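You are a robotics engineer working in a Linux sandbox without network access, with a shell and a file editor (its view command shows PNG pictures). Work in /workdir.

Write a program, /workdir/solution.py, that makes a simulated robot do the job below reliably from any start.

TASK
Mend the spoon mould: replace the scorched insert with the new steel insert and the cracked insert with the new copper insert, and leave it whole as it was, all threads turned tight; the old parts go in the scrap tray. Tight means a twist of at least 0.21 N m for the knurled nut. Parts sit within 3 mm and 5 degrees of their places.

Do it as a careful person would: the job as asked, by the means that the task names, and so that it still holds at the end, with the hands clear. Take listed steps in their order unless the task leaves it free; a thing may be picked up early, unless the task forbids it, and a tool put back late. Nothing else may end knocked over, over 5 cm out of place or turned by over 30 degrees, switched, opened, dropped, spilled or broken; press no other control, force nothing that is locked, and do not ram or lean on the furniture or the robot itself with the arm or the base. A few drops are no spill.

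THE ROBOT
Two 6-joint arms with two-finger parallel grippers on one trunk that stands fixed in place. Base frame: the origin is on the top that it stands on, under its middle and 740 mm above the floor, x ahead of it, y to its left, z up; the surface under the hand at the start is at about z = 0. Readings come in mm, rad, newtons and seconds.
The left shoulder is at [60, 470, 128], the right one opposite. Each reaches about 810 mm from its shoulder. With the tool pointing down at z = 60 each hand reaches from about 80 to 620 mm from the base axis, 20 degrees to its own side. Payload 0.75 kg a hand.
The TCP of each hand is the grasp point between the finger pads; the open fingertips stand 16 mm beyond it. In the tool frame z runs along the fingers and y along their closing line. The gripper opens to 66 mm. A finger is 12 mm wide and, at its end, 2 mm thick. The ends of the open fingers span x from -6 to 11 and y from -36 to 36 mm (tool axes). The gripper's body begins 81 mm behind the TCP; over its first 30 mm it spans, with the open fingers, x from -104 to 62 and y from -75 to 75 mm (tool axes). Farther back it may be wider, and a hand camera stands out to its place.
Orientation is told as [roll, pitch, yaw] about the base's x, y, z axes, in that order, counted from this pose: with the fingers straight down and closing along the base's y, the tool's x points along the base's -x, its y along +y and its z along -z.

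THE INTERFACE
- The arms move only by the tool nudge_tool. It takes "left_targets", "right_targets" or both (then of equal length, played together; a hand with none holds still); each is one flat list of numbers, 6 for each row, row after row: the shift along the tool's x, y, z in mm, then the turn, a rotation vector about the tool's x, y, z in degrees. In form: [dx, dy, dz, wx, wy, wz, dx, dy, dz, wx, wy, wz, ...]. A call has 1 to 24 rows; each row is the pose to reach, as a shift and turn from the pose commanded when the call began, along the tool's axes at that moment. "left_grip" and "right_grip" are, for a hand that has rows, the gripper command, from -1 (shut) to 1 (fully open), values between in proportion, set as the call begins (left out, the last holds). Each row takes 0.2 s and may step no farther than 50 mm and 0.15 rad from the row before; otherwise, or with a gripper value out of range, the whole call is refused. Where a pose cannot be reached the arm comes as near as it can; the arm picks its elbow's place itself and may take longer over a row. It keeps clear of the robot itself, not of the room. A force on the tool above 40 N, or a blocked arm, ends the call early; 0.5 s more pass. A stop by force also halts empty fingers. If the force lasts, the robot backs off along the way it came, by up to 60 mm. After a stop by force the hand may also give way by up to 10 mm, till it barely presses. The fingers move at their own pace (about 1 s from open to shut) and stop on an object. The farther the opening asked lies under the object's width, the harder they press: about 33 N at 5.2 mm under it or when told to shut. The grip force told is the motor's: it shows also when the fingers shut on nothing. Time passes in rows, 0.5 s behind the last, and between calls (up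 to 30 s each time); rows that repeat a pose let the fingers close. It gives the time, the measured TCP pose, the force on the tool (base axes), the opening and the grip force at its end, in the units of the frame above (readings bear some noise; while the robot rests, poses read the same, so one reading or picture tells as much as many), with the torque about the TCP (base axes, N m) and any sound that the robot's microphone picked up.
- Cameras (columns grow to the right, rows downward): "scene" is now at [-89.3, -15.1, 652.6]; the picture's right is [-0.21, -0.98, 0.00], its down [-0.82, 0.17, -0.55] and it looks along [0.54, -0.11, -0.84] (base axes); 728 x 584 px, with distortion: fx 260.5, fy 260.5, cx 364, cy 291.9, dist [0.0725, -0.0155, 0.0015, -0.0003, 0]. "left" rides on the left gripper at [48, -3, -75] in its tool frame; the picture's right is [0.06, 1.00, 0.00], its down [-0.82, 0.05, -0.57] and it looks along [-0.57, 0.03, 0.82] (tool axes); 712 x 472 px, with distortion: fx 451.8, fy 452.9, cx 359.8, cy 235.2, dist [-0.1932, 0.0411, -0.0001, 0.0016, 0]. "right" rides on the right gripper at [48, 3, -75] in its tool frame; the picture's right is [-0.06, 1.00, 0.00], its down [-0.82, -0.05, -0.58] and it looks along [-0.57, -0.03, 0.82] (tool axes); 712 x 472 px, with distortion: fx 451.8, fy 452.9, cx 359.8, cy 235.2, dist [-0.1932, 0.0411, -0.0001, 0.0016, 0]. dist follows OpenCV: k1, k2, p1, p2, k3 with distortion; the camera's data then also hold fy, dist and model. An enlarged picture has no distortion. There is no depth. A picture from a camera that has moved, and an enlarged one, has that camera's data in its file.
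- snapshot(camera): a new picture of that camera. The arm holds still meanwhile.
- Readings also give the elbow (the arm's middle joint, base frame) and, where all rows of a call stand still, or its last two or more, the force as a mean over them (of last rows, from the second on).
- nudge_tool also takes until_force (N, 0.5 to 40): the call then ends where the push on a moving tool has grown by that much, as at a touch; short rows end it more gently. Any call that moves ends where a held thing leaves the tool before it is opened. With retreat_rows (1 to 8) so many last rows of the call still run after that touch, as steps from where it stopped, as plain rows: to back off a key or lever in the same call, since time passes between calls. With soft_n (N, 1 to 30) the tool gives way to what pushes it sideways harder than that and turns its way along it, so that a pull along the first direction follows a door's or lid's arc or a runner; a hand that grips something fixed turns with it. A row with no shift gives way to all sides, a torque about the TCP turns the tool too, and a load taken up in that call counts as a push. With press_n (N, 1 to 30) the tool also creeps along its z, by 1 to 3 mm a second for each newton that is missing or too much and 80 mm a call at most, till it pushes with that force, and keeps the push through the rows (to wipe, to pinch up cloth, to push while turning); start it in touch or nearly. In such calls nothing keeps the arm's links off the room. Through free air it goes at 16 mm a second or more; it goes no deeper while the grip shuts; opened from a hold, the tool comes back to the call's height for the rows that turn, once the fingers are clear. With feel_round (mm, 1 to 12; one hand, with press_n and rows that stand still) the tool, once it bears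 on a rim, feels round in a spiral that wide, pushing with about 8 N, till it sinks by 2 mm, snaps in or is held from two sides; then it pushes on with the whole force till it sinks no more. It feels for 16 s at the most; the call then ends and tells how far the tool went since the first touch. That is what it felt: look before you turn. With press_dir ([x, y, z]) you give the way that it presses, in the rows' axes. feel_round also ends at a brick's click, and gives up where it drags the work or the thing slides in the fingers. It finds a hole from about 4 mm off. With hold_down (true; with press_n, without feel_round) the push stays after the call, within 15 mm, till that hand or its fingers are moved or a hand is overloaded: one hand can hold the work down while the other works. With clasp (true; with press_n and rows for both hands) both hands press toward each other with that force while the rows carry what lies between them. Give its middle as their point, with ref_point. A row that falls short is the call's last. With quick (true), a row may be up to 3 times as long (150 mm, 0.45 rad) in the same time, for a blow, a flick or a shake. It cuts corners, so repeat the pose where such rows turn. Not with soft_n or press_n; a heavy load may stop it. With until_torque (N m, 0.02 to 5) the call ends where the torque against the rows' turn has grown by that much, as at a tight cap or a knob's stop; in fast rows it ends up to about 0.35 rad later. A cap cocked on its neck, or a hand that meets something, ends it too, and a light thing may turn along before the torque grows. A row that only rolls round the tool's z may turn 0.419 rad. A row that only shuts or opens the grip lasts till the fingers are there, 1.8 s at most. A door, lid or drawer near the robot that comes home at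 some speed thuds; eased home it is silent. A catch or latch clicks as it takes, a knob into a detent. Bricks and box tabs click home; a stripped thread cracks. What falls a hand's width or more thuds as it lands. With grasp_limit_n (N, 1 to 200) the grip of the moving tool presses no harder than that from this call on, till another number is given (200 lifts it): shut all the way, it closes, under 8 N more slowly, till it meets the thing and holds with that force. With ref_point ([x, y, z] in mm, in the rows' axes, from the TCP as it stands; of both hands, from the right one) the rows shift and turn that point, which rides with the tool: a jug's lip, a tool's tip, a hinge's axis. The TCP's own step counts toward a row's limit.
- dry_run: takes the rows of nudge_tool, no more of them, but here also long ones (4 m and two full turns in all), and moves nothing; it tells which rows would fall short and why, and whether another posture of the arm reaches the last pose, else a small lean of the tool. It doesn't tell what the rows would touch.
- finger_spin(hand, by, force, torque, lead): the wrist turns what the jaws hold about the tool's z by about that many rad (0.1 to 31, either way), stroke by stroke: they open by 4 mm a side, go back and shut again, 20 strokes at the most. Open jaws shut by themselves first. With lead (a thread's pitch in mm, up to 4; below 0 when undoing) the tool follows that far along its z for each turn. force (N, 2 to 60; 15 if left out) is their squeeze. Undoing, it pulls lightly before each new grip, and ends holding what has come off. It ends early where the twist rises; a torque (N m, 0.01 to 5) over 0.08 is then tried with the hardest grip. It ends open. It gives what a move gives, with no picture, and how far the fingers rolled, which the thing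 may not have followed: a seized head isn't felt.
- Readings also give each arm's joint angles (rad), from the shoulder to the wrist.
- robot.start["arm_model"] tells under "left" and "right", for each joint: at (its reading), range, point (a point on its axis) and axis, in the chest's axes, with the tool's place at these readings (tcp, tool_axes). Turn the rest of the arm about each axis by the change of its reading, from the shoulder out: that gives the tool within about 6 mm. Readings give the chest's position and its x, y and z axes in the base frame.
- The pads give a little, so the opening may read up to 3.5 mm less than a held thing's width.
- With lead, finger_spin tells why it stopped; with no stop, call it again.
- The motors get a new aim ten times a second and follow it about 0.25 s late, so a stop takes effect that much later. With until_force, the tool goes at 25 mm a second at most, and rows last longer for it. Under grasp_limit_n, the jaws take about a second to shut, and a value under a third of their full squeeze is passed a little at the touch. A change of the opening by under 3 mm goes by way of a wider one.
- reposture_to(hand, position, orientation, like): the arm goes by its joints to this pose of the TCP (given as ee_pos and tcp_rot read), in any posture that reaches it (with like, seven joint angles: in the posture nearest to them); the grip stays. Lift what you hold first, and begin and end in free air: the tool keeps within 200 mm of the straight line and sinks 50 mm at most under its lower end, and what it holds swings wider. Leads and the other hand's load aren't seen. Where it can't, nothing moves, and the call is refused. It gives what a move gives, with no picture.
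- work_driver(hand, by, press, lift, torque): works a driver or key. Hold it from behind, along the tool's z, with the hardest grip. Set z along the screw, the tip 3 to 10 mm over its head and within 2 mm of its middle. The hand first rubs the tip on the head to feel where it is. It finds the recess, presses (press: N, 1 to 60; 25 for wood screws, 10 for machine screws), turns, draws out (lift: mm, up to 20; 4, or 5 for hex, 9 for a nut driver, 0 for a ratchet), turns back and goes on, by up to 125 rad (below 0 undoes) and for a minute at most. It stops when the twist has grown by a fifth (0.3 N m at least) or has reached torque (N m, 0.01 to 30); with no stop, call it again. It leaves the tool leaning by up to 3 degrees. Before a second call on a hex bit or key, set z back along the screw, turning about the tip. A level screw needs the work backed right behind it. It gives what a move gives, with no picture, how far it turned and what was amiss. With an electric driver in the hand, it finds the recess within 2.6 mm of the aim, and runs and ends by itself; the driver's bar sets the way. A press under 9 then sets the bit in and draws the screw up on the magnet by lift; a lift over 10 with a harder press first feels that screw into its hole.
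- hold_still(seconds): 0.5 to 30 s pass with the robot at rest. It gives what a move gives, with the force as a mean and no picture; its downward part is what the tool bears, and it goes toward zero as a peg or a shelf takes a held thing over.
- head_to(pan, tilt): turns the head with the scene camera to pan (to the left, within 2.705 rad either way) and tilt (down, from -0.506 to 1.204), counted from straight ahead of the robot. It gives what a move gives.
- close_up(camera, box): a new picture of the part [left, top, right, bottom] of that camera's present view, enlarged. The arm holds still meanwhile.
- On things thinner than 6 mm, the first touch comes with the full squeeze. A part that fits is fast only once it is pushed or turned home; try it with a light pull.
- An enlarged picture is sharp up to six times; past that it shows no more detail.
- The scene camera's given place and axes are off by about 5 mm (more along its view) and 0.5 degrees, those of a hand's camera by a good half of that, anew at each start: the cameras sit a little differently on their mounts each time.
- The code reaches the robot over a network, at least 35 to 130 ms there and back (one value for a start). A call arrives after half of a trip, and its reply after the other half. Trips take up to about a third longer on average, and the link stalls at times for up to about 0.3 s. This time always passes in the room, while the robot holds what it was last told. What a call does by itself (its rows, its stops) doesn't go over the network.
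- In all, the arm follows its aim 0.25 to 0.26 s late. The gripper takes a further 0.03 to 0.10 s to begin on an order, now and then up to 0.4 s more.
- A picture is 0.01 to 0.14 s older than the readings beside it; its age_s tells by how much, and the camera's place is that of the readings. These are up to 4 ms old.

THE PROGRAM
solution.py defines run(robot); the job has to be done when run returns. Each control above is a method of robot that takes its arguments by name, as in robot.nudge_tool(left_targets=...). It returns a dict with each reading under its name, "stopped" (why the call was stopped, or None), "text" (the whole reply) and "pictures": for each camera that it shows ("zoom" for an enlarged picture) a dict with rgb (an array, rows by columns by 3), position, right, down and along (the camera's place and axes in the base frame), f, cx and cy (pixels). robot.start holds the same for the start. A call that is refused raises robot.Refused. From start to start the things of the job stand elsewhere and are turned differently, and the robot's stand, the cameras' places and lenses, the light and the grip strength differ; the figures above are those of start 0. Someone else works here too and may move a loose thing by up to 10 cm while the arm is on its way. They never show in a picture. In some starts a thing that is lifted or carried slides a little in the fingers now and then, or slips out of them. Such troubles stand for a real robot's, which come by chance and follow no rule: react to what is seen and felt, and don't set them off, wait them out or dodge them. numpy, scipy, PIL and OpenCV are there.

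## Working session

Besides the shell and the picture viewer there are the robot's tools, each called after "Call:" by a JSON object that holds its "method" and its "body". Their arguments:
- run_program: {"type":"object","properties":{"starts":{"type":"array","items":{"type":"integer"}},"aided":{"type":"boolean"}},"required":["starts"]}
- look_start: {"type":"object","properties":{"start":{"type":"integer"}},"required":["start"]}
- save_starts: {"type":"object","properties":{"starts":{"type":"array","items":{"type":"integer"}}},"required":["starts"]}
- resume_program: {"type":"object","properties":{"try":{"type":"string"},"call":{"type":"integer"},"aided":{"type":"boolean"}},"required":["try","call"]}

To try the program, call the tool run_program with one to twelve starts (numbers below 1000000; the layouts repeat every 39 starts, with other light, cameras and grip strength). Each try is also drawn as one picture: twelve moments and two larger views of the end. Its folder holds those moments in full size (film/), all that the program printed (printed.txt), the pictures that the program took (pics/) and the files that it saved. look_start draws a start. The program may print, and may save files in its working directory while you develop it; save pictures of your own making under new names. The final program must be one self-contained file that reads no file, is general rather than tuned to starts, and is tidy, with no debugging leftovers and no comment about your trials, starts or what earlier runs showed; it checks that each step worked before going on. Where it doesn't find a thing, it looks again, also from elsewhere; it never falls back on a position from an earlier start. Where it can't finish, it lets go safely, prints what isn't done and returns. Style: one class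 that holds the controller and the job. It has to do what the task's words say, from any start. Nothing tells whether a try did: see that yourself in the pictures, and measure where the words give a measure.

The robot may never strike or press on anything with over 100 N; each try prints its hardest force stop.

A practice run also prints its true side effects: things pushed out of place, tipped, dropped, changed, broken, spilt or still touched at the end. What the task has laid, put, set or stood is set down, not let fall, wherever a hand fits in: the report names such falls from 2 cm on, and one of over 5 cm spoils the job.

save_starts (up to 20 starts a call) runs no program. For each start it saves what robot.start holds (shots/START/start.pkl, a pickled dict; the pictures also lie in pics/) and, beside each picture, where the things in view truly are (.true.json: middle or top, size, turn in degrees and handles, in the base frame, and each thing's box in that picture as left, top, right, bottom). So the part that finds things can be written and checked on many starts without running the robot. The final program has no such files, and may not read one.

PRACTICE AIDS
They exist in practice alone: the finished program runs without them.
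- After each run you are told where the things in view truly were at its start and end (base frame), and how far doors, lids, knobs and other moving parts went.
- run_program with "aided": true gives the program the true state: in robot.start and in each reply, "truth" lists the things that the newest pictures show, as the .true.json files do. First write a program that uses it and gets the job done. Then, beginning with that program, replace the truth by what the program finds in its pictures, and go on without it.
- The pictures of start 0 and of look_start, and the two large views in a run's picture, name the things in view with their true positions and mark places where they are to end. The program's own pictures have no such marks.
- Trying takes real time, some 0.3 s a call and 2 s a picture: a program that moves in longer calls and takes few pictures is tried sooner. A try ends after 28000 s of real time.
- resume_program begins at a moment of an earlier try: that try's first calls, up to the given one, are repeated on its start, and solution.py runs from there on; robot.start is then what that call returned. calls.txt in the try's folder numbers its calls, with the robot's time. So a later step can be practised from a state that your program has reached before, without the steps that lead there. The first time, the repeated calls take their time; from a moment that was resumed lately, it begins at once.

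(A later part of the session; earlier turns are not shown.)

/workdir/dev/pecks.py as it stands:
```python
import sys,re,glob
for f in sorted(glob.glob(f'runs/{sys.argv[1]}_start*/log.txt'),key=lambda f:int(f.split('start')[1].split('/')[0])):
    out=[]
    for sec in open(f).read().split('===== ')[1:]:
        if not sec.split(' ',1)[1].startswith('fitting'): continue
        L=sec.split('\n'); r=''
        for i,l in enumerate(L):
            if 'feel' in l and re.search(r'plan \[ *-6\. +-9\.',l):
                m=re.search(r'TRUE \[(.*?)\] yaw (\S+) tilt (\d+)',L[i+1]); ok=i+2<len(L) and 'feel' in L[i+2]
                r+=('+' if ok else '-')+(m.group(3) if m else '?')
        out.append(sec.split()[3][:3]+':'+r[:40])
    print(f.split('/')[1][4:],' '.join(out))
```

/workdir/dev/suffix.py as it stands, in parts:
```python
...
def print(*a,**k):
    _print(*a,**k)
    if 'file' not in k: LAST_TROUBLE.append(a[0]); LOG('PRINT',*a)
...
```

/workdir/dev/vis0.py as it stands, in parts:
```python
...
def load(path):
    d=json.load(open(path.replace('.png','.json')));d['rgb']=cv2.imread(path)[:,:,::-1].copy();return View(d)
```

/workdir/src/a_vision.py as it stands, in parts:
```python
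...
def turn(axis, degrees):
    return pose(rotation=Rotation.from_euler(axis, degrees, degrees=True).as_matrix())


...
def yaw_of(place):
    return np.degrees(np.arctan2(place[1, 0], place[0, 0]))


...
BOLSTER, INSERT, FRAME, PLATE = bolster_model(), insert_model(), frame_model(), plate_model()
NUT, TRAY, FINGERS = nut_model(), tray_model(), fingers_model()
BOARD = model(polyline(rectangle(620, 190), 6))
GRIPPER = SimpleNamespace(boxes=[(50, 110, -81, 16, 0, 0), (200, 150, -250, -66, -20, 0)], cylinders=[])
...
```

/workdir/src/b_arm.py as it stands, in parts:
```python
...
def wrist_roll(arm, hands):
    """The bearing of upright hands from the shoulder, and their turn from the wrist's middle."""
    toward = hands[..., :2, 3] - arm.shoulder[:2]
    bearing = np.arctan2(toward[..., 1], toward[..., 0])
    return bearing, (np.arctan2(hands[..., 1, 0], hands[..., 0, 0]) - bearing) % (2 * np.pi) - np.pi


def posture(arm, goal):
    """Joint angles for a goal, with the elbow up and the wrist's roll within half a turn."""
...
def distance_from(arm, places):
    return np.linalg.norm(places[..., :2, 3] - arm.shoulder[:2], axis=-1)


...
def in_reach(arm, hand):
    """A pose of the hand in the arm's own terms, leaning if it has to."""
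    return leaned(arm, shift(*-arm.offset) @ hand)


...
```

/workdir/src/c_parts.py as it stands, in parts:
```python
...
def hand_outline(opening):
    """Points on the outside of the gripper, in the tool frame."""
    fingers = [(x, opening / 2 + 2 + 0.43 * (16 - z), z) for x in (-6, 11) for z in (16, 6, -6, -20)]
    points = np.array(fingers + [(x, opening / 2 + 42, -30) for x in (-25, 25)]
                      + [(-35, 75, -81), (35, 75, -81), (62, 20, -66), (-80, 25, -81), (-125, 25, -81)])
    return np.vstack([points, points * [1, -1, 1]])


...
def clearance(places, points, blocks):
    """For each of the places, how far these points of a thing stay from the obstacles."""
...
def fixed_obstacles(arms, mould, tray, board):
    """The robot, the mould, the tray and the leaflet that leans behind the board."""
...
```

```bash
cd /workdir; cat > dev/t11.py <<'E'
exec(open('/workdir/dev/lib.py').read())
run=sys.argv[1]; a,b=int(sys.argv[2]),int(sys.argv[3])
L=pickle.load(open(f'/workdir/runs/{run}/log.pkl','rb'))['log']
np.set_printoptions(precision=3)
for i in range(a,b+1):
    n,k,r=L[i-1]
    if n!='nudge_tool': print(i,n); continue
    side='left' if 'left_targets' in k else 'right'
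    t=np.array(k[side+'_targets']).reshape(-1,6)
    print(i,side,len(t),t[-1].round(1),'pos',r[side+'_ee_pos'],'q',r[side+'_joint angles'],'F',r[side+'_wrist_force'],'T',r[side+'_ft_torque'][2],'w',r[side+'_width'],r['stopped'] or '')
E
python dev/t11.py 023_start8 835 858 | cut -c1-250; python - <<'E'
import pickle
L=pickle.load(open('/workdir/runs/023_start8/log.pkl','rb'))['log']
print(L[853][2]['text'][:900])
E
```

```text
835 left 16 [  0.    0.    1.2  -0.   -0.  -25.7] pos [289.6, 23.0, 83.2] q [1.103, 0.548, 0.0, 1.257, -0.017, 1.319, 2.908] F [1.6, -4.0, -9.1] T -0.35 w 27.7 stopped in row 2 (left hand): the torque grew by the amount asked; the commanded pose is n
836 left 1 [0. 0. 0. 0. 0. 0.] pos [287.5, 26.7, 83.4] q [1.103, 0.55, 0.0, 1.257, -0.017, 1.34, 2.946] F [-3.4, 5.2, -2.9] T -0.03 w 40.5 
837 left 4 [ 0.   0.   0.   0.   0.  49.5] pos [288.0, 27.0, 83.4] q [1.103, 0.55, 0.0, 1.257, -0.021, 1.34, 2.093] F [1.8, -3.1, 0.3] T -0.02 w 40.5 
838 left 2 [ 0.   1.7 -6.6  0.4  0.2 -2.6] pos [287.7, 27.5, 83.2] q [1.103, 0.548, 0.0, 1.258, -0.019, 1.342, 2.128] F [2.9, -6.7, -3.0] T -0.02 w 40.5 
839 left 2 [-0.3  0.5 -0.9  0.1 -0.   2.2] pos [287.5, 28.0, 83.3] q [1.103, 0.548, 0.0, 1.258, -0.019, 1.344, 2.098] F [4.5, -9.7, -1.3] T 0.05 w 40.5 
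840 left 1 [0. 0. 0. 0. 0. 0.] pos [288.4, 28.0, 83.4] q [1.103, 0.548, 0.0, 1.258, -0.021, 1.342, 2.096] F [5.7, -10.8, 0.5] T -0.02 w 28.7 
841 left 1 [ 0.  0.  0.  0. -0.  3.] pos [288.5, 28.2, 83.4] q [1.101, 0.548, 0.0, 1.258, -0.021, 1.342, 2.086] F [8.5, -16.4, -1.3] T 0.6 w 28.7 
842 left 1 [ 0.  0.  0.  0. -0.  3.] pos [288.7, 28.4, 83.4] q [1.101, 0.548, 0.0, 1.258, -0.021, 1.342, 2.03] F [6.4, -13.2, -0.9] T 0.53 w 28.7 
843 left 1 [ 0.  0.  0.  0. -0.  3.] pos [289.0, 28.6, 83.1] q [1.101, 0.548, 0.0, 1.26, -0.023, 1.342, 1.974] F [6.3, -12.5, 0.6] T 0.54 w 28.9 
844 left 1 [ 0.  0.  0.  0. -0.  3.] pos [289.2, 28.8, 83.2] q [1.101, 0.546, 0.0, 1.26, -0.023, 1.342, 1.922] F [7.4, -12.0, 0.5] T 0.47 w 28.9 
845 left 1 [ 0.  0.  0. -0. -0.  3.] pos [289.4, 29.2, 83.4] q [1.101, 0.546, 0.0, 1.26, -0.024, 1.342, 1.868] F [8.2, -13.0, -0.4] T 0.42 w 28.9 
846 left 1 [ 0.  0.  0. -0.  0.  3.] pos [289.8, 29.5, 83.4] q [1.101, 0.546, 0.0, 1.26, -0.028, 1.34, 1.808] F [10.5, -16.5, 0.0] T 0.37 w 28.7 
847 left 1 [0. 0. 0. 0. 0. 3.] pos [290.6, 29.5, 83.2] q [1.1, 0.546, 0.0, 1.262, -0.03, 1.34, 1.754] F [8.4, -11.6, -0.4] T 0.28 w 28.3 
848 left 1 [-3.2 -2.8  2.7  0.1 -0.5 -1.9] pos [290.6, 29.4, 83.3] q [1.101, 0.546, 0.0, 1.26, -0.03, 1.34, 1.752] F [-3.0, 7.0, -2.2] T -0.13 w 28.3 
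849 left 1 [0. 0. 0. 0. 0. 0.] pos [290.6, 29.3, 83.4] q [1.101, 0.546, 0.0, 1.26, -0.03, 1.34, 1.758] F [-3.1, 5.1, -3.4] T -0.02 w 43.3 
850 left 4 [  0.   -1.6 -38.2   0.9   0.1  -0.2] pos [290.8, 29.2, 109.7] q [1.101, 0.531, 0.0, 1.197, -0.03, 1.422, 1.763] F [-1.4, 3.2, -7.4] T -0.04 w 43.3 
851 left 24 [ -5.6  19.6 -26.9   0.4   0.6 112.8] pos [282.6, 44.6, 141.6] q [1.1, 0.443, 0.0, 1.234, -0.024, 1.47, -0.204] F [6.7, -12.5, -0.4] T 0.06 w 43.3 
852 left 1 [-2.2  1.8 -7.2 -0.1 -0.6  0. ] pos [283.4, 44.4, 145.5] q [1.096, 0.443, 0.0, 1.222, -0.021, 1.48, -0.215] F [-1.0, 1.7, -7.8] T 0.01 w 43.3 
853 snapshot
854 left 17 [386.2  93.  -74.2  -2.1   1.4 -77.1] pos [273.6, 442.7, 223.7] q [0.138, -0.489, 0.0, 2.051, -0.012, 1.56, 0.173] F [5.3, -2.0, -1.8] T 0.03 w 43.3 
855 left 1 [0. 0. 0. 0. 0. 0.] pos [273.2, 443.0, 224.3] q [0.138, -0.492, 0.0, 2.053, -0.012, 1.56, 0.173] F [7.0, -2.1, 0.0] T 0.03 w 55.3 
856 left 1 [-3.6 -0.5  5.8 -0.1  1.   0. ] pos [274.2, 443.2, 224.4] q [0.136, -0.492, 0.0, 2.051, -0.012, 1.557, 0.171] F [-1.5, -1.0, 2.2] T -0.03 w 55.3 
857 left 1 [0. 0. 0. 0. 0. 0.] pos [274.7, 443.6, 223.1] q [0.133, -0.487, 0.0, 2.053, -0.012, 1.557, 0.168] F [-2.3, -1.3, 1.0] T 0.07 w 65.9 
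858 left 1 [ 0.1 -0.6 -0.   0.  -0.  -0.5] pos [274.7, 443.6, 223.0] q [0.133, -0.487, 0.0, 2.053, -0.012, 1.557, 0.173] F [0.6, 0.6, 4.3] T -0.03 w 65.9 
clock: 1164.3
left_ee_pos: [273.6, 442.7, 223.7]
left_tcp_rot: [0.009, -0.021, 0.035]
left_wrist_force: [5.3, -2.0, -1.8]
left_ft_torque: [-0.03, -0.04, 0.03]
left_width: 43.3
left_grasp_force: 0.0
left_joint angles: [0.138, -0.489, 0.0, 2.051, -0.012, 1.56, 0.173]
left_elbow: [-28.0, 482.1, 421.0]
right_ee_pos: [300.7, -447.9, 223.4]
right_tcp_rot: [0.009, 0.005, 0.019]
right_wrist_force: [0.3, 0.7, 0.3]
right_ft_torque: [0.06, -0.04, -0.01]
right_width: 42.8
right_grasp_force: 0.1
right_joint angles: [0.084, -0.384, 0.0, 1.972, 0.009, 1.559, 0.063]
right_elbow: [2.9, -475.0, 429.0]
left joints allow a turn about the tool's z of: [3.142, -2.793]
chest position: [0.3, 0.2, 128.0]
chest axes: [[1.0, 0.0, 0.0], [0.0, 1.0, 0.0], [0.0, 0.0, 1.0]]
head pan, tilt: [-0.099, 1.0]
```

```bash
cd /workdir; cat > dev/ck.py <<'E'
exec(open('/workdir/dev/lib.py').read())
import io
SH=dict(BOLSTER=BOLSTER,INSERT=INSERT,FRAME=FRAME,PLATE=PLATE,NUT=NUT,TRAY=TRAY,FINGERS=FINGERS,BOARD=BOARD,GRIPPER=GRIPPER)
class U(pickle.Unpickler):
    def persistent_load(s,k): return SH[k]
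def ck(run,k): return SimpleNamespace(**U(open(glob.glob(f'/workdir/runs/{run}/ck_{k:02d}_*.pkl')[0],'rb')).load())
E
python - <<'E'
exec(open('/workdir/dev/ck.py').read())
for run in ('023_start8','023_start3','023_start9','023_start1'):
  for k in (1,3,14,17,18,19):
    s=ck(run,k); a=s.left; b=s.right
    print(run,k,'L bias',np.degrees(a.bias),'off',a.offset,'sag',(a.sag*1000).round(),'| R bias',np.degrees(b.bias),'off',b.offset)
s=ck('023_start8',19); a=s.left
np.set_printoptions(precision=3)
print(a.limits, a.angles, a.slack, posture(a,in_reach(a,a.rest))-a.bias)
E
```

```text
023_start8 1 L bias [-0.2 -0.2 -0.   0.8 -0.3 -2.3] off [0.9 2.3 0. ] sag [ 14.   2.  -2. -16.   1.  14.] | R bias [ 0.3 -0.  -0.3 -0.2 -1.4  1.7] off [-0.3  3.7  0. ]
023_start8 3 L bias [-0.2 -0.1 -0.   0.9 -0.2 -2.3] off [1.3 1.9 0. ] sag [ 1.  1. -2.  1. -1.  2.] | R bias [ 0.3 -0.  -0.3 -0.2 -1.4  1.7] off [-0.3  3.7  0. ]
023_start8 14 L bias [-0.4 -0.1 -0.1  1.3 -0.  -2.6] off [2.9 1.2 0.1] sag [ 0. -4. -2. -0. -2. -2.] | R bias [ 0.2 -0.  -0.3  0.  -1.1  1.7] off [1.  3.8 0.1]
023_start8 17 L bias [-0.5 -0.1 -0.2  1.2  0.2 -2.7] off [ 3.8 -0.2  0.3] sag [  2.  11. -17.  -5.   3. -10.] | R bias [ 0.1  0.  -0.3  0.2 -1.4  1.6] off [ 1.3  3.2 -0. ]
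023_start8 18 L bias [-0.5 -0.1 -0.2  1.2  0.2 -2.7] off [ 3.8 -0.2  0.3] sag [  2.  11. -17.  -5.   3. -10.] | R bias [ 0.1  0.  -0.3  0.1 -1.2  1.6] off [1.7 3.7 0.1]
023_start8 19 L bias [-0.5 -0.1 -0.2  1.3  0.1 -2.6] off [3.7 0.2 0.2] sag [ -4. -20.   0.   2.  -0. -53.] | R bias [ 0.1  0.  -0.3  0.1 -1.2  1.6] off [1.7 3.7 0.1]
023_start3 1 L bias [-1.  -0.4  0.   3.9 -0.9 -1.7] off [ 0.8  9.8 -0.1] sag [-2. -9.  0.  2. -0. -1.] | R bias [ 0.8  0.5 -0.4 -3.6  1.4  1.8] off [ 3.4 11.   0.3]
023_start3 3 L bias [-1.  -0.4  0.   4.  -0.7 -1.6] off [ 1.2  8.8 -0.1] sag [ -1. -19.  -2.  12.  -3.   1.] | R bias [ 0.8  0.5 -0.4 -3.6  1.4  1.8] off [ 3.4 11.   0.3]
023_start3 14 L bias [-0.7 -0.5 -0.   3.4 -0.7 -1.3] off [ 0.1  8.3 -0. ] sag [ -4. -24.   3.  11.  -4.  -3.] | R bias [ 0.9  0.4 -0.2 -4.   0.8  2.1] off [1.2 9.2 0.2]
023_start3 17 L bias [-0.6 -0.5 -0.   3.3 -0.7 -1.3] off [-0.3  8.5 -0. ] sag [-3. -9. -1.  2. -4. -5.] | R bias [ 1.   0.3 -0.2 -3.9  0.6  2.1] off [-0.2  8.7  0.2]
023_start3 18 L bias [-0.6 -0.5 -0.   3.3 -0.7 -1.3] off [-0.3  8.5 -0. ] sag [-3. -9. -1.  2. -4. -5.] | R bias [ 1.   0.3 -0.2 -4.   0.7  2.2] off [-0.1  9.   0.2]
023_start3 19 L bias [-0.6 -0.5 -0.1  3.2 -0.8 -1.2] off [-0.6  8.5 -0. ] sag [  1. -34.  -3.  10.   3. -22.] | R bias [ 1.   0.3 -0.2 -4.   0.7  2.2] off [-0.1  9.   0.2]
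023_start9 1 L bias [-0.9  0.  -0.2  0.1  1.4  0.2] off [ 6.3 -1.8  0.4] sag [-4. -3. -3.  6. -0. -3.] | R bias [-0.1  0.3 -0.2 -0.5 -1.3  1. ] off [ 3.4  3.8 -0.2]
023_start9 3 L bias [-0.9  0.  -0.1  0.1  1.3  0.2] off [ 5.9 -1.1  0.4] sag [ -3. -16.  -1.  14.  -1.  -5.] | R bias [-0.1  0.3 -0.2 -0.5 -1.3  1. ] off [ 3.4  3.8 -0.2]
023_start9 14 L bias [-1.   0.  -0.2  0.3  1.8  0.1] off [ 7.9 -3.4  0.6] sag [ -2. -21.   6.  15.  -9.  -6.] | R bias [-0.2  0.4 -0.2  0.  -1.   0.8] off [ 4.9  4.4 -0.1]
023_start9 17 L bias [-1.1  0.  -0.2  0.4  1.8  0. ] off [ 8.  -2.9  0.6] sag [-3. -6. -0.  3. -1. -4.] | R bias [-0.3  0.4 -0.3 -0.  -0.9  0.7] off [ 5.9  4.7 -0.1]
023_start9 18 L bias [-1.1  0.  -0.2  0.4  1.8  0. ] off [ 8.  -2.9  0.6] sag [-3. -6. -0.  3. -1. -4.] | R bias [-0.2  0.4 -0.3 -0.2 -0.9  0.7] off [ 6.   5.5 -0.1]
023_start9 19 L bias [-1.1  0.  -0.2  0.4  1.6  0.1] off [ 7.7 -2.5  0.5] sag [ -2. -30.   1.   9.   4. -25.] | R bias [-0.2  0.4 -0.3 -0.2 -0.9  0.7] off [ 6.   5.5 -0.1]
023_start1 1 L bias [-0.  -0.  -0.  -0.7  0.8 -0.1] off [ 1.  -1.5  0.2] sag [-1. -4. -3.  1.  3.  1.] | R bias [ 0.  -0.2 -0.   1.  -1.2  4.8] off [-3.3  0.8 -0.1]
023_start1 3 L bias [-0.  -0.  -0.  -0.7  0.8 -0.1] off [ 1.  -1.5  0.2] sag [-1. -4. -3.  1.  3.  1.] | R bias [-0.3 -0.1  0.   1.6 -1.4  4.4] off [-2.3 -0.9 -0.2]
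023_start1 14 L bias [-0.  -0.  -0.  -0.7  0.8 -0.1] off [ 1.  -1.5  0.2] sag [ -3. -12.  -4.   5.   2.  -2.] | R bias [-0.2 -0.1  0.   1.3 -1.5  4.6] off [-3.3 -2.  -0.2]
023_start1 17 L bias [-0.  -0.  -0.  -0.7  0.8 -0.1] off [ 1.  -1.5  0.2] sag [ -3. -12.  -4.   5.   2.  -2.] | R bias [-0.1 -0.1 -0.1  1.1 -1.1  4.7] off [-4.2 -1.  -0.1]
023_start1 18 L bias [-0.  -0.  -0.  -0.7  0.8 -0.1] off [ 1.  -1.5  0.2] sag [ -3. -12.  -4.   5.   2.  -2.] | R bias [-0.  -0.1 -0.2  1.  -0.9  4.9] off [-4.2 -0.4 -0. ]
023_start1 19 L bias [-0.  -0.  -0.  -0.7  0.8 -0.1] off [ 1.  -1.5  0.2] sag [ -3. -12.  -4.   5.   2.  -2.] | R bias [-0.3 -0.1 -0.1  1.3 -1.6  4.5] off [-4.4 -3.3 -0.3]
[[-3.054  3.054]
 [-1.815  1.222]
 [ 0.035  3.107]
 [-3.054  3.054]
 [-1.833  2.199]
 [-3.054  3.054]] [ 1.088  0.442  1.218  0.002  1.483 -0.26 ] [0.002 0.012 0.008 0.002 0.004 0.006] [ 0.136 -0.398  2.    -0.022  1.543  0.172]
```

```bash
cd /workdir; n=$(grep -n "left the tool" runs/023_start1/log.txt | head -1 | cut -d: -f1); sed -n "$((n-5)),$((n+8))p" runs/023_start1/log.txt | cut -c1-220; c=$(sed -n "${n}p" runs/023_start1/log.txt | awk '{print $1}'); python dev/t11.py 023_start1 $((c-5)) $((c+1)) | cut -c1-200; echo; n=$(grep -n "did not get" runs/023_start17/log.txt | head -1 | cut -d: -f1); sed -n "$((n-6)),$((n+1))p" runs/023_start17/log.txt | cut -c1-220; cat dev/t10.py
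```

```text
 370   494 p79  settle 1 [-2.2  1.1 -3.3] -> [-0.9  0.7  0.5] [-0.8  0.3  0.1] sag [ -1.3 -10.3   1.7   9.3  -3.3  -0.7]
 373   498 p79  settle 2 [-0.1  1.7  4.4] -> [-0.5  0.1  0. ] [ 0.2 -0.2 -0.1] sag [ -0.7 -14.7  10.7   9.7  -9.7   0.5]
 385   507 p79  feel True plan [  5.4  10.9  16.3] got [  5.5   9.7  17.2] F [ -8 -11 -10]
 385   507 p79  lift True 11 18 [ 1.  -0.9 18.9] sag [ -0.2 -50.7   3.5   9.3 -11.1   3.1]
 386   507 p80  grip ['0.81'] [-0.1 -0.2  0.6] [ 0.2 -0.8  0.2] w 33.7 at [-179.6  -67.7   21. ] [  1.6  -0.3 -30.9] TRUE [-180.7  -67.1   19. ] yaw -31 tilt 0
 387   507 p80 STOPPED stopped in row 8 (right hand): the held thing left the tool; the commanded pose is now the measured one
 387   509 p80 PRINT While fitting the copper insert: the right arm was stopped in row 8 (right hand): the held thing left the tool; the commanded pose is now the measured one.
 387   509 p80 RECOVER ['While fitting the copper insert: the right arm was stopped in row 8 (right hand): the held thing left the tool; the commanded pose is now the measured one.']
 389   515 p80  travel right [ 300. -440.  220.] miss [ 4.2 -2.1  5. ]
 403   515 p94  locate copper insert ['0.80', '0.93', '0.61', '0.66'] [-182.2  -72.1    1.2] [  1.    0.6 -30.4] TRUE [-182.2  -70.4    0. ] yaw -31 tilt 0
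 404   526 p94  travel right [ 243.3   41.6   93.1] miss [ 0.6 -2.8 -4.5]
 405   526 p95  observe copper insert 0.69 [-181.   -72.5    1.8] [  0.7   0.  -30.6] TRUE [-182.2  -70.4    0. ] yaw -31 tilt 0
 407   528 p96  observe copper insert 0.75 [-181.9  -72.3    1.3] [ -0.4   0.7 -30.3] TRUE [-182.2  -70.4    0. ] yaw -31 tilt 0
 410   531 p96  settle 3 [ 1.3 -2.6 -7. ] -> [-0.   0.3  0.4] [ 0.1  0.1  0.2] sag [ -1.6 -24.6  11.5   0.1  -2.5  -2.4]
382 right 1 [-0.4  0.  -3.  -0.1 -0.3  0. ] pos [260.2, 46.3, 35.0] q [1.215, 0.859, 0.0, 0.862, -0.038, 1.466, 0.255] F [-0.4, -0.1, -10.4] T 0.0 w 33.7 
383 right 1 [ 0.  -0.2 -6.3  0.   0.1  0.3] pos [260.3, 46.1, 40.5] q [1.213, 0.853, 0.0, 0.853, -0.037, 1.48, 0.257] F [3.1, 11.5, -8.4] T 0.04 w 33.7 
384 right 1 [ 0.1  1.5 -5.5 -0.  -0.  -0.1] pos [260.5, 46.4, 44.7] q [1.213, 0.85, 0.0, 0.845, -0.037, 1.491, 0.26] F [-0.9, -1.8, -10.9] T 0.07 w 33.7 
385 right 1 [-0.8 -2.  -5.4  0.1 -0.1  0.2] pos [261.5, 46.8, 52.2] q [1.213, 0.85, 0.0, 0.819, -0.04, 1.515, 0.26] F [-0.5, -2.8, -10.5] T 0.0 w 33.7 
386 snapshot
387 right 19 [ 173.2 -160.5  -11.4   -0.6    0.7  -30.7] pos [262.9, 44.4, 144.8] q [1.211, 0.742, 0.0, 0.714, -0.044, 1.646, 0.253] F [-8.2, -23.4, -6.3] T 0.02 w 0.0 stopped in row 8 (right hand): t
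388 right 1 [0. 0. 0. 0. 0. 0.] pos [262.5, 44.8, 144.9] q [1.211, 0.744, 0.0, 0.707, -0.042, 1.648, 0.253] F [-8.2, -23.0, -7.0] T -0.04 w 43.1 

 376   550 p72  travel right [ 294.7 -301.5   61.3] miss [-1.4  0.9 -2. ]
 377   550 p73  grip ['0.77'] [ 0.9 -0.2  0.4] [ 0.   0.5 -0. ] w 33.7 at [255.4 -22.9  30.9] [  0.3   0.8 -14.1] TRUE [256.2 -25.2  30. ] yaw -14 tilt 1
 383   556 p73  feel False plan [ -2.8  -5.5  -8.3 -11.  -13.8] got [ -2.2  -4.9  -8.1  -9.9 -10.3] F [  1   2   2   4  11]
 387   559 p74  observe cracked insert 0.82 [253.9 -24.    4.2] [ -0.5  -0.6 -14.4] TRUE [254.  -25.6   4. ] yaw -14 tilt 0
 387   559 p74 ===== 10 fitting the copper insert real 1080
 388   564 p74  travel right [ 300. -440.  220.] miss [ 0.5 -1.8 -2.1]
 390   571 p74 PRINT While fitting the copper insert: the left arm did not get where it was sent.
 390   571 p74 RECOVER ['While fitting the copper insert: the left arm did not get where it was sent.']
exec(open('/workdir/dev/lib.py').read())
G2=SimpleNamespace(boxes=[(56,110,-40,16,0,0),(76,120,-250,-40,0,0)],cylinders=[])
rows=[]
for run in runs('023'):
    d=pickle.load(open(f'/workdir/runs/{run}/log.pkl','rb')); F=files(run)
    truths=[c[2].get('truth') for c in d['log'] if c[0] in('snapshot','close_up')]
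    assert len(truths)==len(F),(len(truths),len(F))
    fs=d['fits']; cnt={}
    for i,f in enumerate(fs):
        if [s for s,_ in f['screens']]!=['GRIPPER']: continue
        name=f['pieces'][0][0]; cnt[name]=cnt.get(name,0)+1
        if cnt[name]>2: continue
        m=fs[i-1]; T={t['name']:t for t in truths[f['pic']-1]}
        t=T.get({'FRAME':'retainer frame','PLATE':'sprue plate'}[name]); b=T['mould bolster']
        tm=shift(*b['centre'][:2],6)@turn('z',b['yaw']); M=m['pieces'][0][1]
        hh=t['size'][2]/2; tc=moved(inverse(tm),t['centre'])
        def show(place):
            r=inverse(M)@place; c=moved(r,(0,0,hh)); zs=moved(r,[(x,y,z) for x in(-120,120) for y in(-28,28) for z in(0,2*hh)])[:,2]
            return np.r_[c-tc, np.ptp(zs)-np.ptp(t['foot_top_z']), np.degrees(rotation_vector(r))]
        v=find_edges(loadpic(F[f['pic']-1])); v.pose=m['pose']
        held=[(globals()[name],f['pieces'][0][1])]; g=[(G2,f['screens'][0][1])]
        mo,s1=fit(v,[(globals()[s],p) for s,p in m['pieces']],M,(2,2,1,.2,.2,.3),held+g); v.pose=inverse(mo)@v.pose
        mo,s2=fit(v,held,held[0][1],(2,2,1.5,.5,.5,.7),g)
        rows.append(np.r_[show(held[0][1]),show(f['motion']@held[0][1]),show(mo@held[0][1])])
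        print(run[9:],name[0],'%.2f %.2f > %.2f %.2f'%(m['score'],f['score'],s1,s2),'prior',rows[-1][:4],'old',rows[-1][7:11],'new',rows[-1][14:],t['tilt'],flush=True)
R=np.array(rows); print('mean',R.mean(0)); print('sd',R.std(0))
```

```bash
cd /workdir; cat > dev/slides.py <<'E'
import sys,re,glob,numpy as np
np.set_printoptions(suppress=True,precision=1)
for f in sorted(glob.glob(f'/workdir/runs/{sys.argv[1]}_start*/log.txt'),key=lambda f:int(f.split('start')[1].split('/')[0])):
    prev=None; step=''; touched=False; lifted=False
    for l in open(f):
        if '=====' in l: prev=None; step=l.split('===== ')[1].split(' real')[0]
        if ' lift ' in l: prev=np.zeros(6); touched=False; lifted=True
        if ' feel ' in l: touched=True
        m=re.search(r" grip \[.*?\] \[(.*?)\] \[(.*?)\]",l)
        if m:
            g=np.array((m.group(1)+' '+m.group(2)).split(),float); g[5]=(g[5]+90)%180-90
            if prev is not None and not touched and (np.abs(g-prev)[:3].max()>1.6 or np.abs(g-prev)[3:].max()>2.5): print(f.split('/')[3][4:],l.split()[0],step,'lift' if lifted else 'carry',g-prev)
            prev=g; touched=False; lifted=False
E
python dev/slides.py 023
```

```text
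start0 74 2 taking off the left nut lift [-0.7 -0.2  2.2 -0.4 -0.6  0.1]
start0 177 4 taking off the sprue plate lift [-0.4 -0.1 -2.2  0.2 -0.1  0. ]
start0 314 8 fitting the steel insert lift [ 0.8 -0.1 -2.6  0.   0.3  0. ]
start0 394 10 fitting the copper insert lift [5.5 0.  0.1 0.7 0.  0.3]
start0 427 10 fitting the copper insert lift [-1.3 -0.1 -2.4 -0.1  0.9  0.1]
start0 463 11 fitting the retainer frame carry [0.1 0.1 6.4 0.1 0.3 0.1]
start1 508 12 fitting the sprue plate lift [-1.4 -0.  -2.6  0.2 -0.2 -0.3]
start2 311 8 fitting the steel insert lift [ 5.3  0.1  0.9  0.3 -0.7  0. ]
start2 386 9 scrapping the cracked insert lift [-0.8 -0.2 -2.  -0.4  0.3 -0.1]
start4 42 1 making room lift [ 5.9 -0.2  0.1 -0.3 -1.3 -0.3]
start4 163 3 taking off the right nut lift [ 0.  -0.3  1.7  0.2 -1.  -0.1]
start4 213 4 taking off the sprue plate lift [-0.4 -0.2 -1.8  0.3  0.   0.1]
start4 322 8 fitting the steel insert lift [ 6.6 -0.1 -0.1  0.6  0.3  0. ]
start4 1007 11 fitting the retainer frame carry [ 0.6  0.   0.   0.  -2.7  0.1]
start4 1096 11 fitting the retainer frame carry [-1.   0.   1.8  0.4  1.8  0.7]
start5 327 8 fitting the steel insert lift [ 5.6  0.  -0.2 -0.5  0.4  0.2]
start5 362 8 fitting the steel insert lift [-0.9  0.1 -2.5  0.5 -0.3  0. ]
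start5 419 9 scrapping the cracked insert lift [-0.8 -0.2 -2.1 -0.5  0.5 -0.5]
start5 453 10 fitting the copper insert lift [ 6.1  0.   0.7 -0.3 -0.9  0.2]
start5 482 10 fitting the copper insert lift [-0.5  0.  -1.8  0.4  0.2  0. ]
start5 518 11 fitting the retainer frame carry [ 0.2 -0.2  3.2 -0.2  0.5  0.1]
start7 85 2 taking off the left nut lift [-2.1  0.1  1.1  0.1 -0.3  0.1]
start7 341 8 fitting the steel insert lift [-0.1 -0.1  1.9  0.1 -0.3  0. ]
start8 383 9 scrapping the cracked insert lift [-0.1 -0.3  1.7 -1.3  0.4 -0.2]
start8 418 10 fitting the copper insert lift [ 4.8  0.  -0.6  0.3  0.2 -0.2]
start9 79 2 taking off the left nut lift [-1.4  0.   2.3  0.1 -1.   0.1]
start9 304 8 fitting the steel insert lift [ 6.4  0.1 -0.2 -0.1 -0.1  0.1]
start9 411 10 fitting the copper insert lift [ 6.7  0.  -0.1 -0.1 -0.5  0. ]
start10 78 2 taking off the left nut carry [-0.8 -0.1  1.6  0.1  4.3  0. ]
start10 224 5 taking off the retainer frame carry [ 0.  -0.1  4.4 -0.2  0.2 -0.1]
start10 353 10 fitting the copper insert lift [ 6.3  0.2 -0.1 -0.8 -0.6  0.2]
start19 265 5 taking off the retainer frame lift [ 0.2 -0.1 -1.7 -0.   0.2 -0.1]
start19 425 10 fitting the copper insert lift [ 5.6 -0.  -1.8  0.8  0.1 -0.4]
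```

```bash
cd /workdir; awk '/===== 11/,0' runs/023_start4/log.txt | grep -v "settle\|travel" | head -16 | cut -c1-210; echo ...; n=$(grep -n "40 N" runs/023_start4/log.txt | head -1 | cut -d: -f1); sed -n "$((n-9)),$((n+8))p" runs/023_start4/log.txt | grep -v "settle" | cut -c1-210
```

```text
 451   614 p87 ===== 11 fitting the retainer frame real 1151
 453   618 p88  observe retainer frame 0.67 [ 189.9 -257.6   -6.5] [-0.3  1.   6.5] TRUE [ 190.1 -259.8   -6. ] yaw 6 tilt 0
 455   620 p89  observe retainer frame 0.65 [ 190.2 -257.9   -6.9] [-0.4  0.9  6.5] TRUE [ 190.1 -259.8   -6. ] yaw 6 tilt 0
 468   634 p89  feel True plan [  5.   10.1  15.1] got [  5.1  10.2  15.4] F [-12 -13 -13]
 468   634 p89  lift True 5 18 [-1.3  0.3 18.2] sag [  1.3 -26.   -3.3  19.5  -3.8 -15.1]
 469   634 p90  grip ['0.75'] [ 0.1 -0.2  0.2] [ 0.5  0.8 -0. ] w 55.7 at [ 190.  -259.    12.4] [-0.2  1.   6.7] TRUE [ 189.2 -260.9   12. ] yaw 7 tilt 0
 471   639 p91  grip ['0.78'] [ 0.1  0.   0.1] [ 1.  1. -0.] w 55.7 at [ -0.2  -3.7 102.6] [ 0.3 -0.2  0.9] TRUE [  0.5  -4.  101. ] yaw 1 tilt 0
 472   639 p92  sight right ['0.78', '0.81', '0.91'] fix [-1.3  0.  -0.3] [-0.1 -0.8  0.2] held [ -0.   -4.7 102.3] [ 1.1 -0.1  1.1] TRUE [  0.5  -4.  101. ] yaw 1 tilt 0
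 475   642 p93  grip ['0.76'] [ 0.1  0.   0.1] [ 1.1  1.  -0.1] w 55.7 at [-0.5 -0.3 87.3] [ 0.6  0.7  0.3] TRUE [-0.  0. 86.] yaw 0 tilt 1
 476   642 p94  sight right ['0.76', '0.83', '0.90'] fix [ 0.  -0.1  0.8] [ 0.  -0.6  0. ] held [-0.5 -0.1 88.1] [ 1.2  0.8  0.3] TRUE [-0.  0. 86.] yaw 0 tilt 1
 483   649 p94  feel False plan [ -6.  -9. -12.] got [-5.2 -5.8 -5.9] F [-2  6  3]
 484   649 p95  grip ['0.77'] [ 0.2  0.   0.1] [ 1.   0.9 -0. ] w 55.7 at [-1.1  0.1 79.4] [ 0.2  0.5 -0.1] TRUE [-1.1  0.9 78. ] yaw 0 tilt 2
 487   651 p96  grip ['0.76'] [ 0.1  0.1  0.1] [ 1.   1.  -0.1] w 55.7 at [-0.7 -0.1 86.7] [-0.2  0.  -0.2] TRUE [-1.1  0.9 85. ] yaw 0 tilt 2
 492   655 p97  grip ['0.75'] [ 0.1  0.   0.1] [ 1.1  1.  -0.1] w 55.7 at [-1.   0.1 87.5] [ 0.4  1.   0. ] TRUE [-1.1  0.9 85. ] yaw 0 tilt 2
 493   655 p98  sight right ['0.75', '0.83', '0.91'] fix [ 0.2  0.   0.5] [ 0.1 -0.3  0.1] held [-1.1  0.4 88. ] [ 0.7  1.1  0.1] TRUE [-1.1  0.9 85. ] yaw 0 tilt 2
 499   661 p98  feel True plan [ -6.  -9. -12. -15.] got [ -6.8  -6.9 -11.9 -13. ] F [-7  0 -6 -1]
...
1083  1146 p241  grip ['0.78'] [ 0.9 -0.1 -0.9] [ 0.1 -0.1 -0.3] w 55.5 at [-1.2  0.1 86.7] [ 0.4  0.8  0.1] TRUE [-1.9 -1.2 88. ] yaw -1 tilt 1
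1084  1146 p242  sight right ['0.78', '0.82', '0.86'] fix [ 0.2 -0.3 -0.5] [ 0.   0.1 -0.2] held [-0.9  0.3 86.3] [ 0.2  0.9 -0.1] TRUE [-1.9 -1.2 88. ] yaw -1 tilt 1
1088  1150 p242  feel True plan [ -6.  -9. -12. -15.] got [ -4.5  -9.8 -12.6 -14. ] F [ 1 -3 -3  3]
1089  1150 p243  grip ['0.83'] [ 0.9 -0.2 -1. ] [ 0.1  0.3 -0.3] w 55.5 at [ 1.2 -0.2 72.4] [-0.4 -1.3 -0.1] TRUE [-0.9 -1.1 69. ] yaw -1 tilt 3
1092  1153 p243  feel False plan [ -4.9  -8.8 -12.8] got [-3.1 -6.7 -7.2] F [  4   6  17]
1093  1153 p244  grip ['0.84'] [-0.2 -0.2 -0.8] [-0.   5.  -0.2] w 55.7 at [  1.    0.2  65.3] [-0.3 -5.3 -0.3] TRUE [-0.9 -1.1 54. ] yaw -1 tilt 7
1096  1155 p245  grip ['0.83'] [-1.2 -0.2  1. ] [ 0.4  6.8  0.5] w 55.8 at [ 1.1 -1.5 69.6] [-0.2 -7.6 -1.3] TRUE [-1.7 -2.2 54. ] yaw -2 tilt 9
1097  1155 p245 STOPPED stopped in row 2 (right hand): the force on the tool passed its limit at 40 N (the readings are from after the stop); the commanded pose is now the measured one
1097  1156 p245 PRINT While fitting the retainer frame: the right arm was stopped in row 2 (right hand): the force on the tool passed its limit at 40 N (the readings are from after the stop); the commanded pose
1097  1156 p245 RECOVER ['While fitting the retainer frame: the right arm was stopped in row 2 (right hand): the force on the tool passed its limit at 40 N (the readings are from after the stop); the commanded 
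1099  1157 p245 STOPPED stopped in row 5 (right hand): the held thing left the tool; the commanded pose is now the measured one
1099  1159 p245 PRINT While fitting the retainer frame: the right arm was stopped in row 5 (right hand): the held thing left the tool; the commanded pose is now the measured one.
1099  1159 p245 RECOVER ['While fitting the retainer frame: the right arm was stopped in row 5 (right hand): the held thing left the tool; the commanded pose is now the measured one.']
1101  1165 p245  travel right [ 300. -440.  220.] miss [ 2.3 -1.2 -3.4]
1115  1177 p257  travel right [ 380. -200.  200.] miss [ 1.7 -2.8  3.4]
1117  1182 p258  travel right [ 200. -260.  200.] miss [ 1.3  0.9  0.3]
```

```bash
cd /workdir; python dev/pecks.py 023; cat > dev/t12.py <<'E'
import sys,re,glob,numpy as np
np.set_printoptions(suppress=True,precision=1,sign=' ')
def at(l):
    m=re.search(r"(?:at|held) \[(.*?)\] \[(.*?)\] TRUE \[(.*?)\] yaw (\S+) tilt (\d+)",l); return np.array(' '.join(m.groups()).split(),float)
for f in sorted(glob.glob(f'runs/{sys.argv[1]}_start*/log.txt'),key=lambda f:int(f.split('start')[1].split('/')[0])):
    for sec in open(f).read().split('===== ')[1:]:
        if sec.split()[0] not in('11','12'): continue
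        L=sec.split('\n'); k=0
        for i,l in enumerate(L):
            if 'feel' in l and re.search(r'plan \[ *-[56]\.\d? +-[89]\.',l):
                k+=1
                if k>4: break
                a=at([x for x in L[:i] if ' sight ' in x][-1]); b=at(L[i+1]); ok='feel' in L[i+2]
                c=at(L[i+3]) if ok else None
                print(f.split('/')[1][9:],sec.split()[0],l.split()[4][0],'+' if ok else '-','est z %.0f>%.0f ry %.1f>%.1f d %.1f | true z %.0f>%.0f tilt %d>%d'%(a[2],b[2],a[4],b[4],b[4]-a[4],a[8],b[8],a[10],b[10]),'end z %.0f tilt %d'%(c[8],c[10]) if ok else '',l.split('F ')[1])
E
python dev/t12.py 023
```

```text
start0 ste:+0 cop:+0 ret:+1 spr:+2 lef:+0 rig:+2
start1 ste:+1 cop:+1 ret:+2 spr:+1 lef:-1-1-1-1-1-1+1 rig:+2
start2 ste:+0 cop:+0 ret:+2+2 spr:+2+2 lef:+1 rig:+2
start3 ste:+1 cop:+0 ret:+2 spr:+2 lef:+1 rig:+3
start4 ste:+1 cop:+1 ret:-2+3+3-5-3-4-2-4-5-3+3-2+3+3-2-2-2+3+3-2
start5 ste:-1+1 cop:+0 ret:+2 spr:+1 lef:+1 rig:+2
start7 ste:-1-1+1 cop:+1 ret:-0-0-1-0-0-0-0-1-0-1-1-0+1 spr:+1 lef:+1 rig:+3
start8 ste:+1 cop:+1 ret:+1 spr:+1 lef:+1-0 rig:+1
start9 ste:+1 cop:+1 ret:+2 spr:+0-1 lef:+1 rig:+1
start10 ste:+1 cop:+1 ret:-1+2 spr:+2 lef:-1+4 rig:+2
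start17 ste:+0 cop:
start19 ste:-0+1 cop:+1 ret:+2 spr:-1-4-5-2-4+1-2-1-2-2-2-2-2-2-1-3-2+2-5+1 lef:+1 rig:+2
0 11 T + est z 87>71 ry 0.7>-0.7 d -1.4 | true z 84>68 tilt 1>1 end z 29 tilt 0 [-2 -2  1 -1]
0 12 T + est z 86>68 ry 0.4>-1.3 d -1.7 | true z 85>66 tilt 1>2 end z 45 tilt 0 [ 0 -4 -2 -5]
1 11 T + est z 86>70 ry 1.1>-0.7 d -1.8 | true z 84>66 tilt 1>2 end z 29 tilt 1 [-2  1  0 -2]
1 12 T + est z 87>68 ry 1.0>-1.2 d -2.2 | true z 84>65 tilt 2>1 end z 45 tilt 1 [-5 -1 -1 -5]
2 11 T + est z 86>71 ry 0.8>-0.8 d -1.6 | true z 84>68 tilt 1>2 end z 60 tilt 1 [-3  2 -1 -3]
2 11 T + est z 86>70 ry 0.9>-0.8 d -1.7 | true z 84>67 tilt 1>2 end z 29 tilt 1 [-3  2 -2 -2]
2 12 T + est z 86>71 ry 0.8>-0.6 d -1.4 | true z 83>67 tilt 2>2 end z 45 tilt 2 [-4 -5 -2 -4]
2 12 T + est z 87>72 ry 0.9>-0.9 d -1.8 | true z 84>67 tilt 1>2 end z 45 tilt 1 [-1 -2 -3 -2]
2 12 F - est z 87>46 ry 0.9>0.5 d -0.4 | true z 84>45 tilt 1>1  [-2  0  2 -1 -1  2  7 14]
3 11 T + est z 86>71 ry 0.6>-0.7 d -1.3 | true z 84>68 tilt 1>2 end z 29 tilt 1 [ 0 -2 -2 -3]
3 12 T + est z 86>71 ry 0.8>-0.6 d -1.4 | true z 85>68 tilt 1>2 end z 45 tilt 1 [-5 -2 -2 -2]
4 11 F - est z 88>79 ry 0.8>0.5 d -0.3 | true z 86>78 tilt 1>2  [-2  6  3]
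4 11 T + est z 88>73 ry 1.1>-0.6 d -1.7 | true z 85>68 tilt 2>3 end z 29 tilt 2 [-7  0 -6 -1]
4 11 F - est z 88>30 ry 1.1>0.8 d -0.3 | true z 85>29 tilt 2>2  [  2   2   1   2   2   2   2   2   3   2  10  14]
4 11 T + est z 87>70 ry 0.8>-0.5 d -1.3 | true z 84>65 tilt 2>3 end z 29 tilt 3 [-6 -2  1 -4]
5 11 T + est z 88>71 ry 1.0>-0.7 d -1.7 | true z 84>67 tilt 1>2 end z 29 tilt 1 [-6  1  0 -3]
5 12 T + est z 87>72 ry 0.9>-0.5 d -1.4 | true z 84>68 tilt 1>1 end z 45 tilt 1 [-5  0 -2 -5]
7 11 F - est z 87>80 ry 0.8>-0.2 d -1.0 | true z 83>79 tilt 1>0  [-1  1  5]
7 11 F - est z 86>80 ry 0.9>-0.2 d -1.1 | true z 82>79 tilt 1>0  [ 0  2  7]
7 11 F - est z 86>80 ry 1.1>-0.2 d -1.3 | true z 82>79 tilt 1>1  [ 1 -1  9]
7 11 F - est z 87>80 ry 0.9>-0.2 d -1.1 | true z 83>79 tilt 1>0  [-4  6  7]
7 12 T + est z 86>72 ry 0.9>-1.0 d -1.9 | true z 84>71 tilt 1>1 end z 45 tilt 0 [-4 -1 -7 -3]
8 11 T + est z 88>70 ry 0.9>-0.5 d -1.4 | true z 84>67 tilt 1>1 end z 29 tilt 0 [ 2 -1 -2 -1]
8 12 T + est z 86>72 ry 0.2>-0.6 d -0.8 | true z 84>69 tilt 1>1 end z 45 tilt 0 [-2 -1  0 -5]
8 12 F - est z 86>46 ry 0.2>-0.5 d -0.7 | true z 84>45 tilt 1>0  [ 1  0  3  0 -1  0  7 15]
9 11 T + est z 86>71 ry 1.1>-0.6 d -1.7 | true z 83>69 tilt 1>2 end z 29 tilt 1 [-1 -1 -4  0]
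9 12 T + est z 88>73 ry 1.1>-0.3 d -1.4 | true z 86>73 tilt 2>0 end z 45 tilt 1 [-1 -6 -4 -3]
9 12 F - est z 88>44 ry 1.1>-0.0 d -1.1 | true z 86>45 tilt 2>1  [  0   0   0   1   0   0   0   8  15]
10 11 F - est z 85>80 ry 1.1>-0.1 d -1.2 | true z 82>78 tilt 1>1  [ 1  6  8]
10 11 T + est z 85>73 ry 0.5>-0.9 d -1.4 | true z 82>70 tilt 1>2 end z 29 tilt 2 [ 1  0  0 -2]
10 11 F - est z 85>30 ry 0.5>0.1 d -0.4 | true z 82>29 tilt 1>2  [  2   1   2   1   1   1   2   3   2   2   5  15]
10 12 T + est z 87>71 ry 0.7>-1.0 d -1.7 | true z 84>67 tilt 1>2 end z 45 tilt 1 [-6  0 -3 -4]
19 11 T + est z 85>70 ry 0.4>-1.2 d -1.6 | true z 83>66 tilt 0>2 end z 29 tilt 1 [-3  3 -1 -4]
19 12 F - est z 88>80 ry 0.7>-0.6 d -1.3 | true z 84>78 tilt 1>1  [-2 -1  0]
19 12 T - est z 88>74 ry 0.8>-4.2 d -5.0 | true z 83>64 tilt 2>4  [-2  0  0  1]
19 12 T - est z 88>73 ry 0.8>-5.0 d -5.8 | true z 83>62 tilt 2>5  [ 0  3 -3  0]
19 12 F - est z 87>80 ry 0.6>-0.8 d -1.4 | true z 83>78 tilt 2>2  [ 0  2  4]
```

```bash
cd /workdir; python - <<'E'
exec(open('/workdir/dev/ck.py').read())
s=ck('023_start17',10); p=s.copper
print('mould',s.mould[:3,3],yaw_of(s.mould),'copper',p.place[:3,3],yaw_of(p.place))
blocks=fixed_obstacles(s.arms,s.mould,s.tray.place,s.board)
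hands=np.array([p.place@turn('z',k)@p.grip for k in (0,180)])
for a in s.arms:
    print(a.side,'dist',distance_from(a,hands),'roll',wrist_roll(a,hands)[1].round(2).tolist(),[clearance(hands,hand_outline(48),[b]).round().tolist() for b in blocks])
E
grep -n "copper" runs/023_start17/log.txt | head -5 | cut -c1-200; python dev/t11.py 023_start17 388 391 | cut -c1-200
```

```text
mould [252.3 -53.3   6. ] -74.9446090498624 copper [362.6 215.8   2.9] 137.54865208905065
left dist [400.2 394.3] roll [-0.05, 3.09] [[295.0, 294.0], [243.0, 176.0], [571.0, 573.0], [139.0, 139.0], [124.0, 123.0], [423.0, 424.0], [inf, inf], [-54.0, 1.0]]
right dist [749.7 751.6] roll [-1.89, 1.24] [[295.0, 294.0], [243.0, 176.0], [571.0, 573.0], [139.0, 139.0], [124.0, 123.0], [423.0, 424.0], [inf, inf], [-54.0, 1.0]]
6:  18     8 p15  locate copper insert ['0.28', '0.27', '0.88', '0.76'] [-231.2  176.4   -3.1] [   3.8   -4.6 -147.5] TRUE [-229.7  174.4   -6. ] yaw -147 tilt 6
194: 387   559 p74 ===== 10 fitting the copper insert real 1080
196: 390   571 p74 PRINT While fitting the copper insert: the left arm did not get where it was sent.
197: 390   571 p74 RECOVER ['While fitting the copper insert: the left arm did not get where it was sent.']
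198: 391   572 p74 PRINT While fitting the copper insert: row 1 steps farther than a row can; nothing moved.
388 right 21 [ 134.6    0.9 -143.2   -0.     1.2   90.2] pos [307.4, -439.6, 222.5] q [0.108, -0.349, 0.0, 1.948, 0.017, 1.564, 0.101] F [0.7, 0.6, -6.2] T 0.02 w 47.7 
389 left 24 [ -69.  -239.4   75.4   -4.4    1.6 -131.2] pos [385.5, 218.7, 134.0] q [0.654, 0.255, 0.0, 1.55, 0.009, 1.405, 2.978] F [-8.3, 8.1, -3.3] T -0.04 w 47.7 
390 left 5 [10.3  4.6 52.5 -0.1 -0.6 -5.1] pos [388.7, 210.3, 130.5] q [0.661, 0.288, 0.0, 1.515, 0.017, 1.414, 3.054] F [-10.8, 7.6, -3.4] T -0.03 w 47.7 
391 left 1 [0. 0. 0. 0. 0. 0.] pos [389.2, 210.1, 130.6] q [0.66, 0.29, 0.0, 1.513, 0.017, 1.415, 3.056] F [-10.4, 7.8, -3.2] T -0.06 w 59.7 
```

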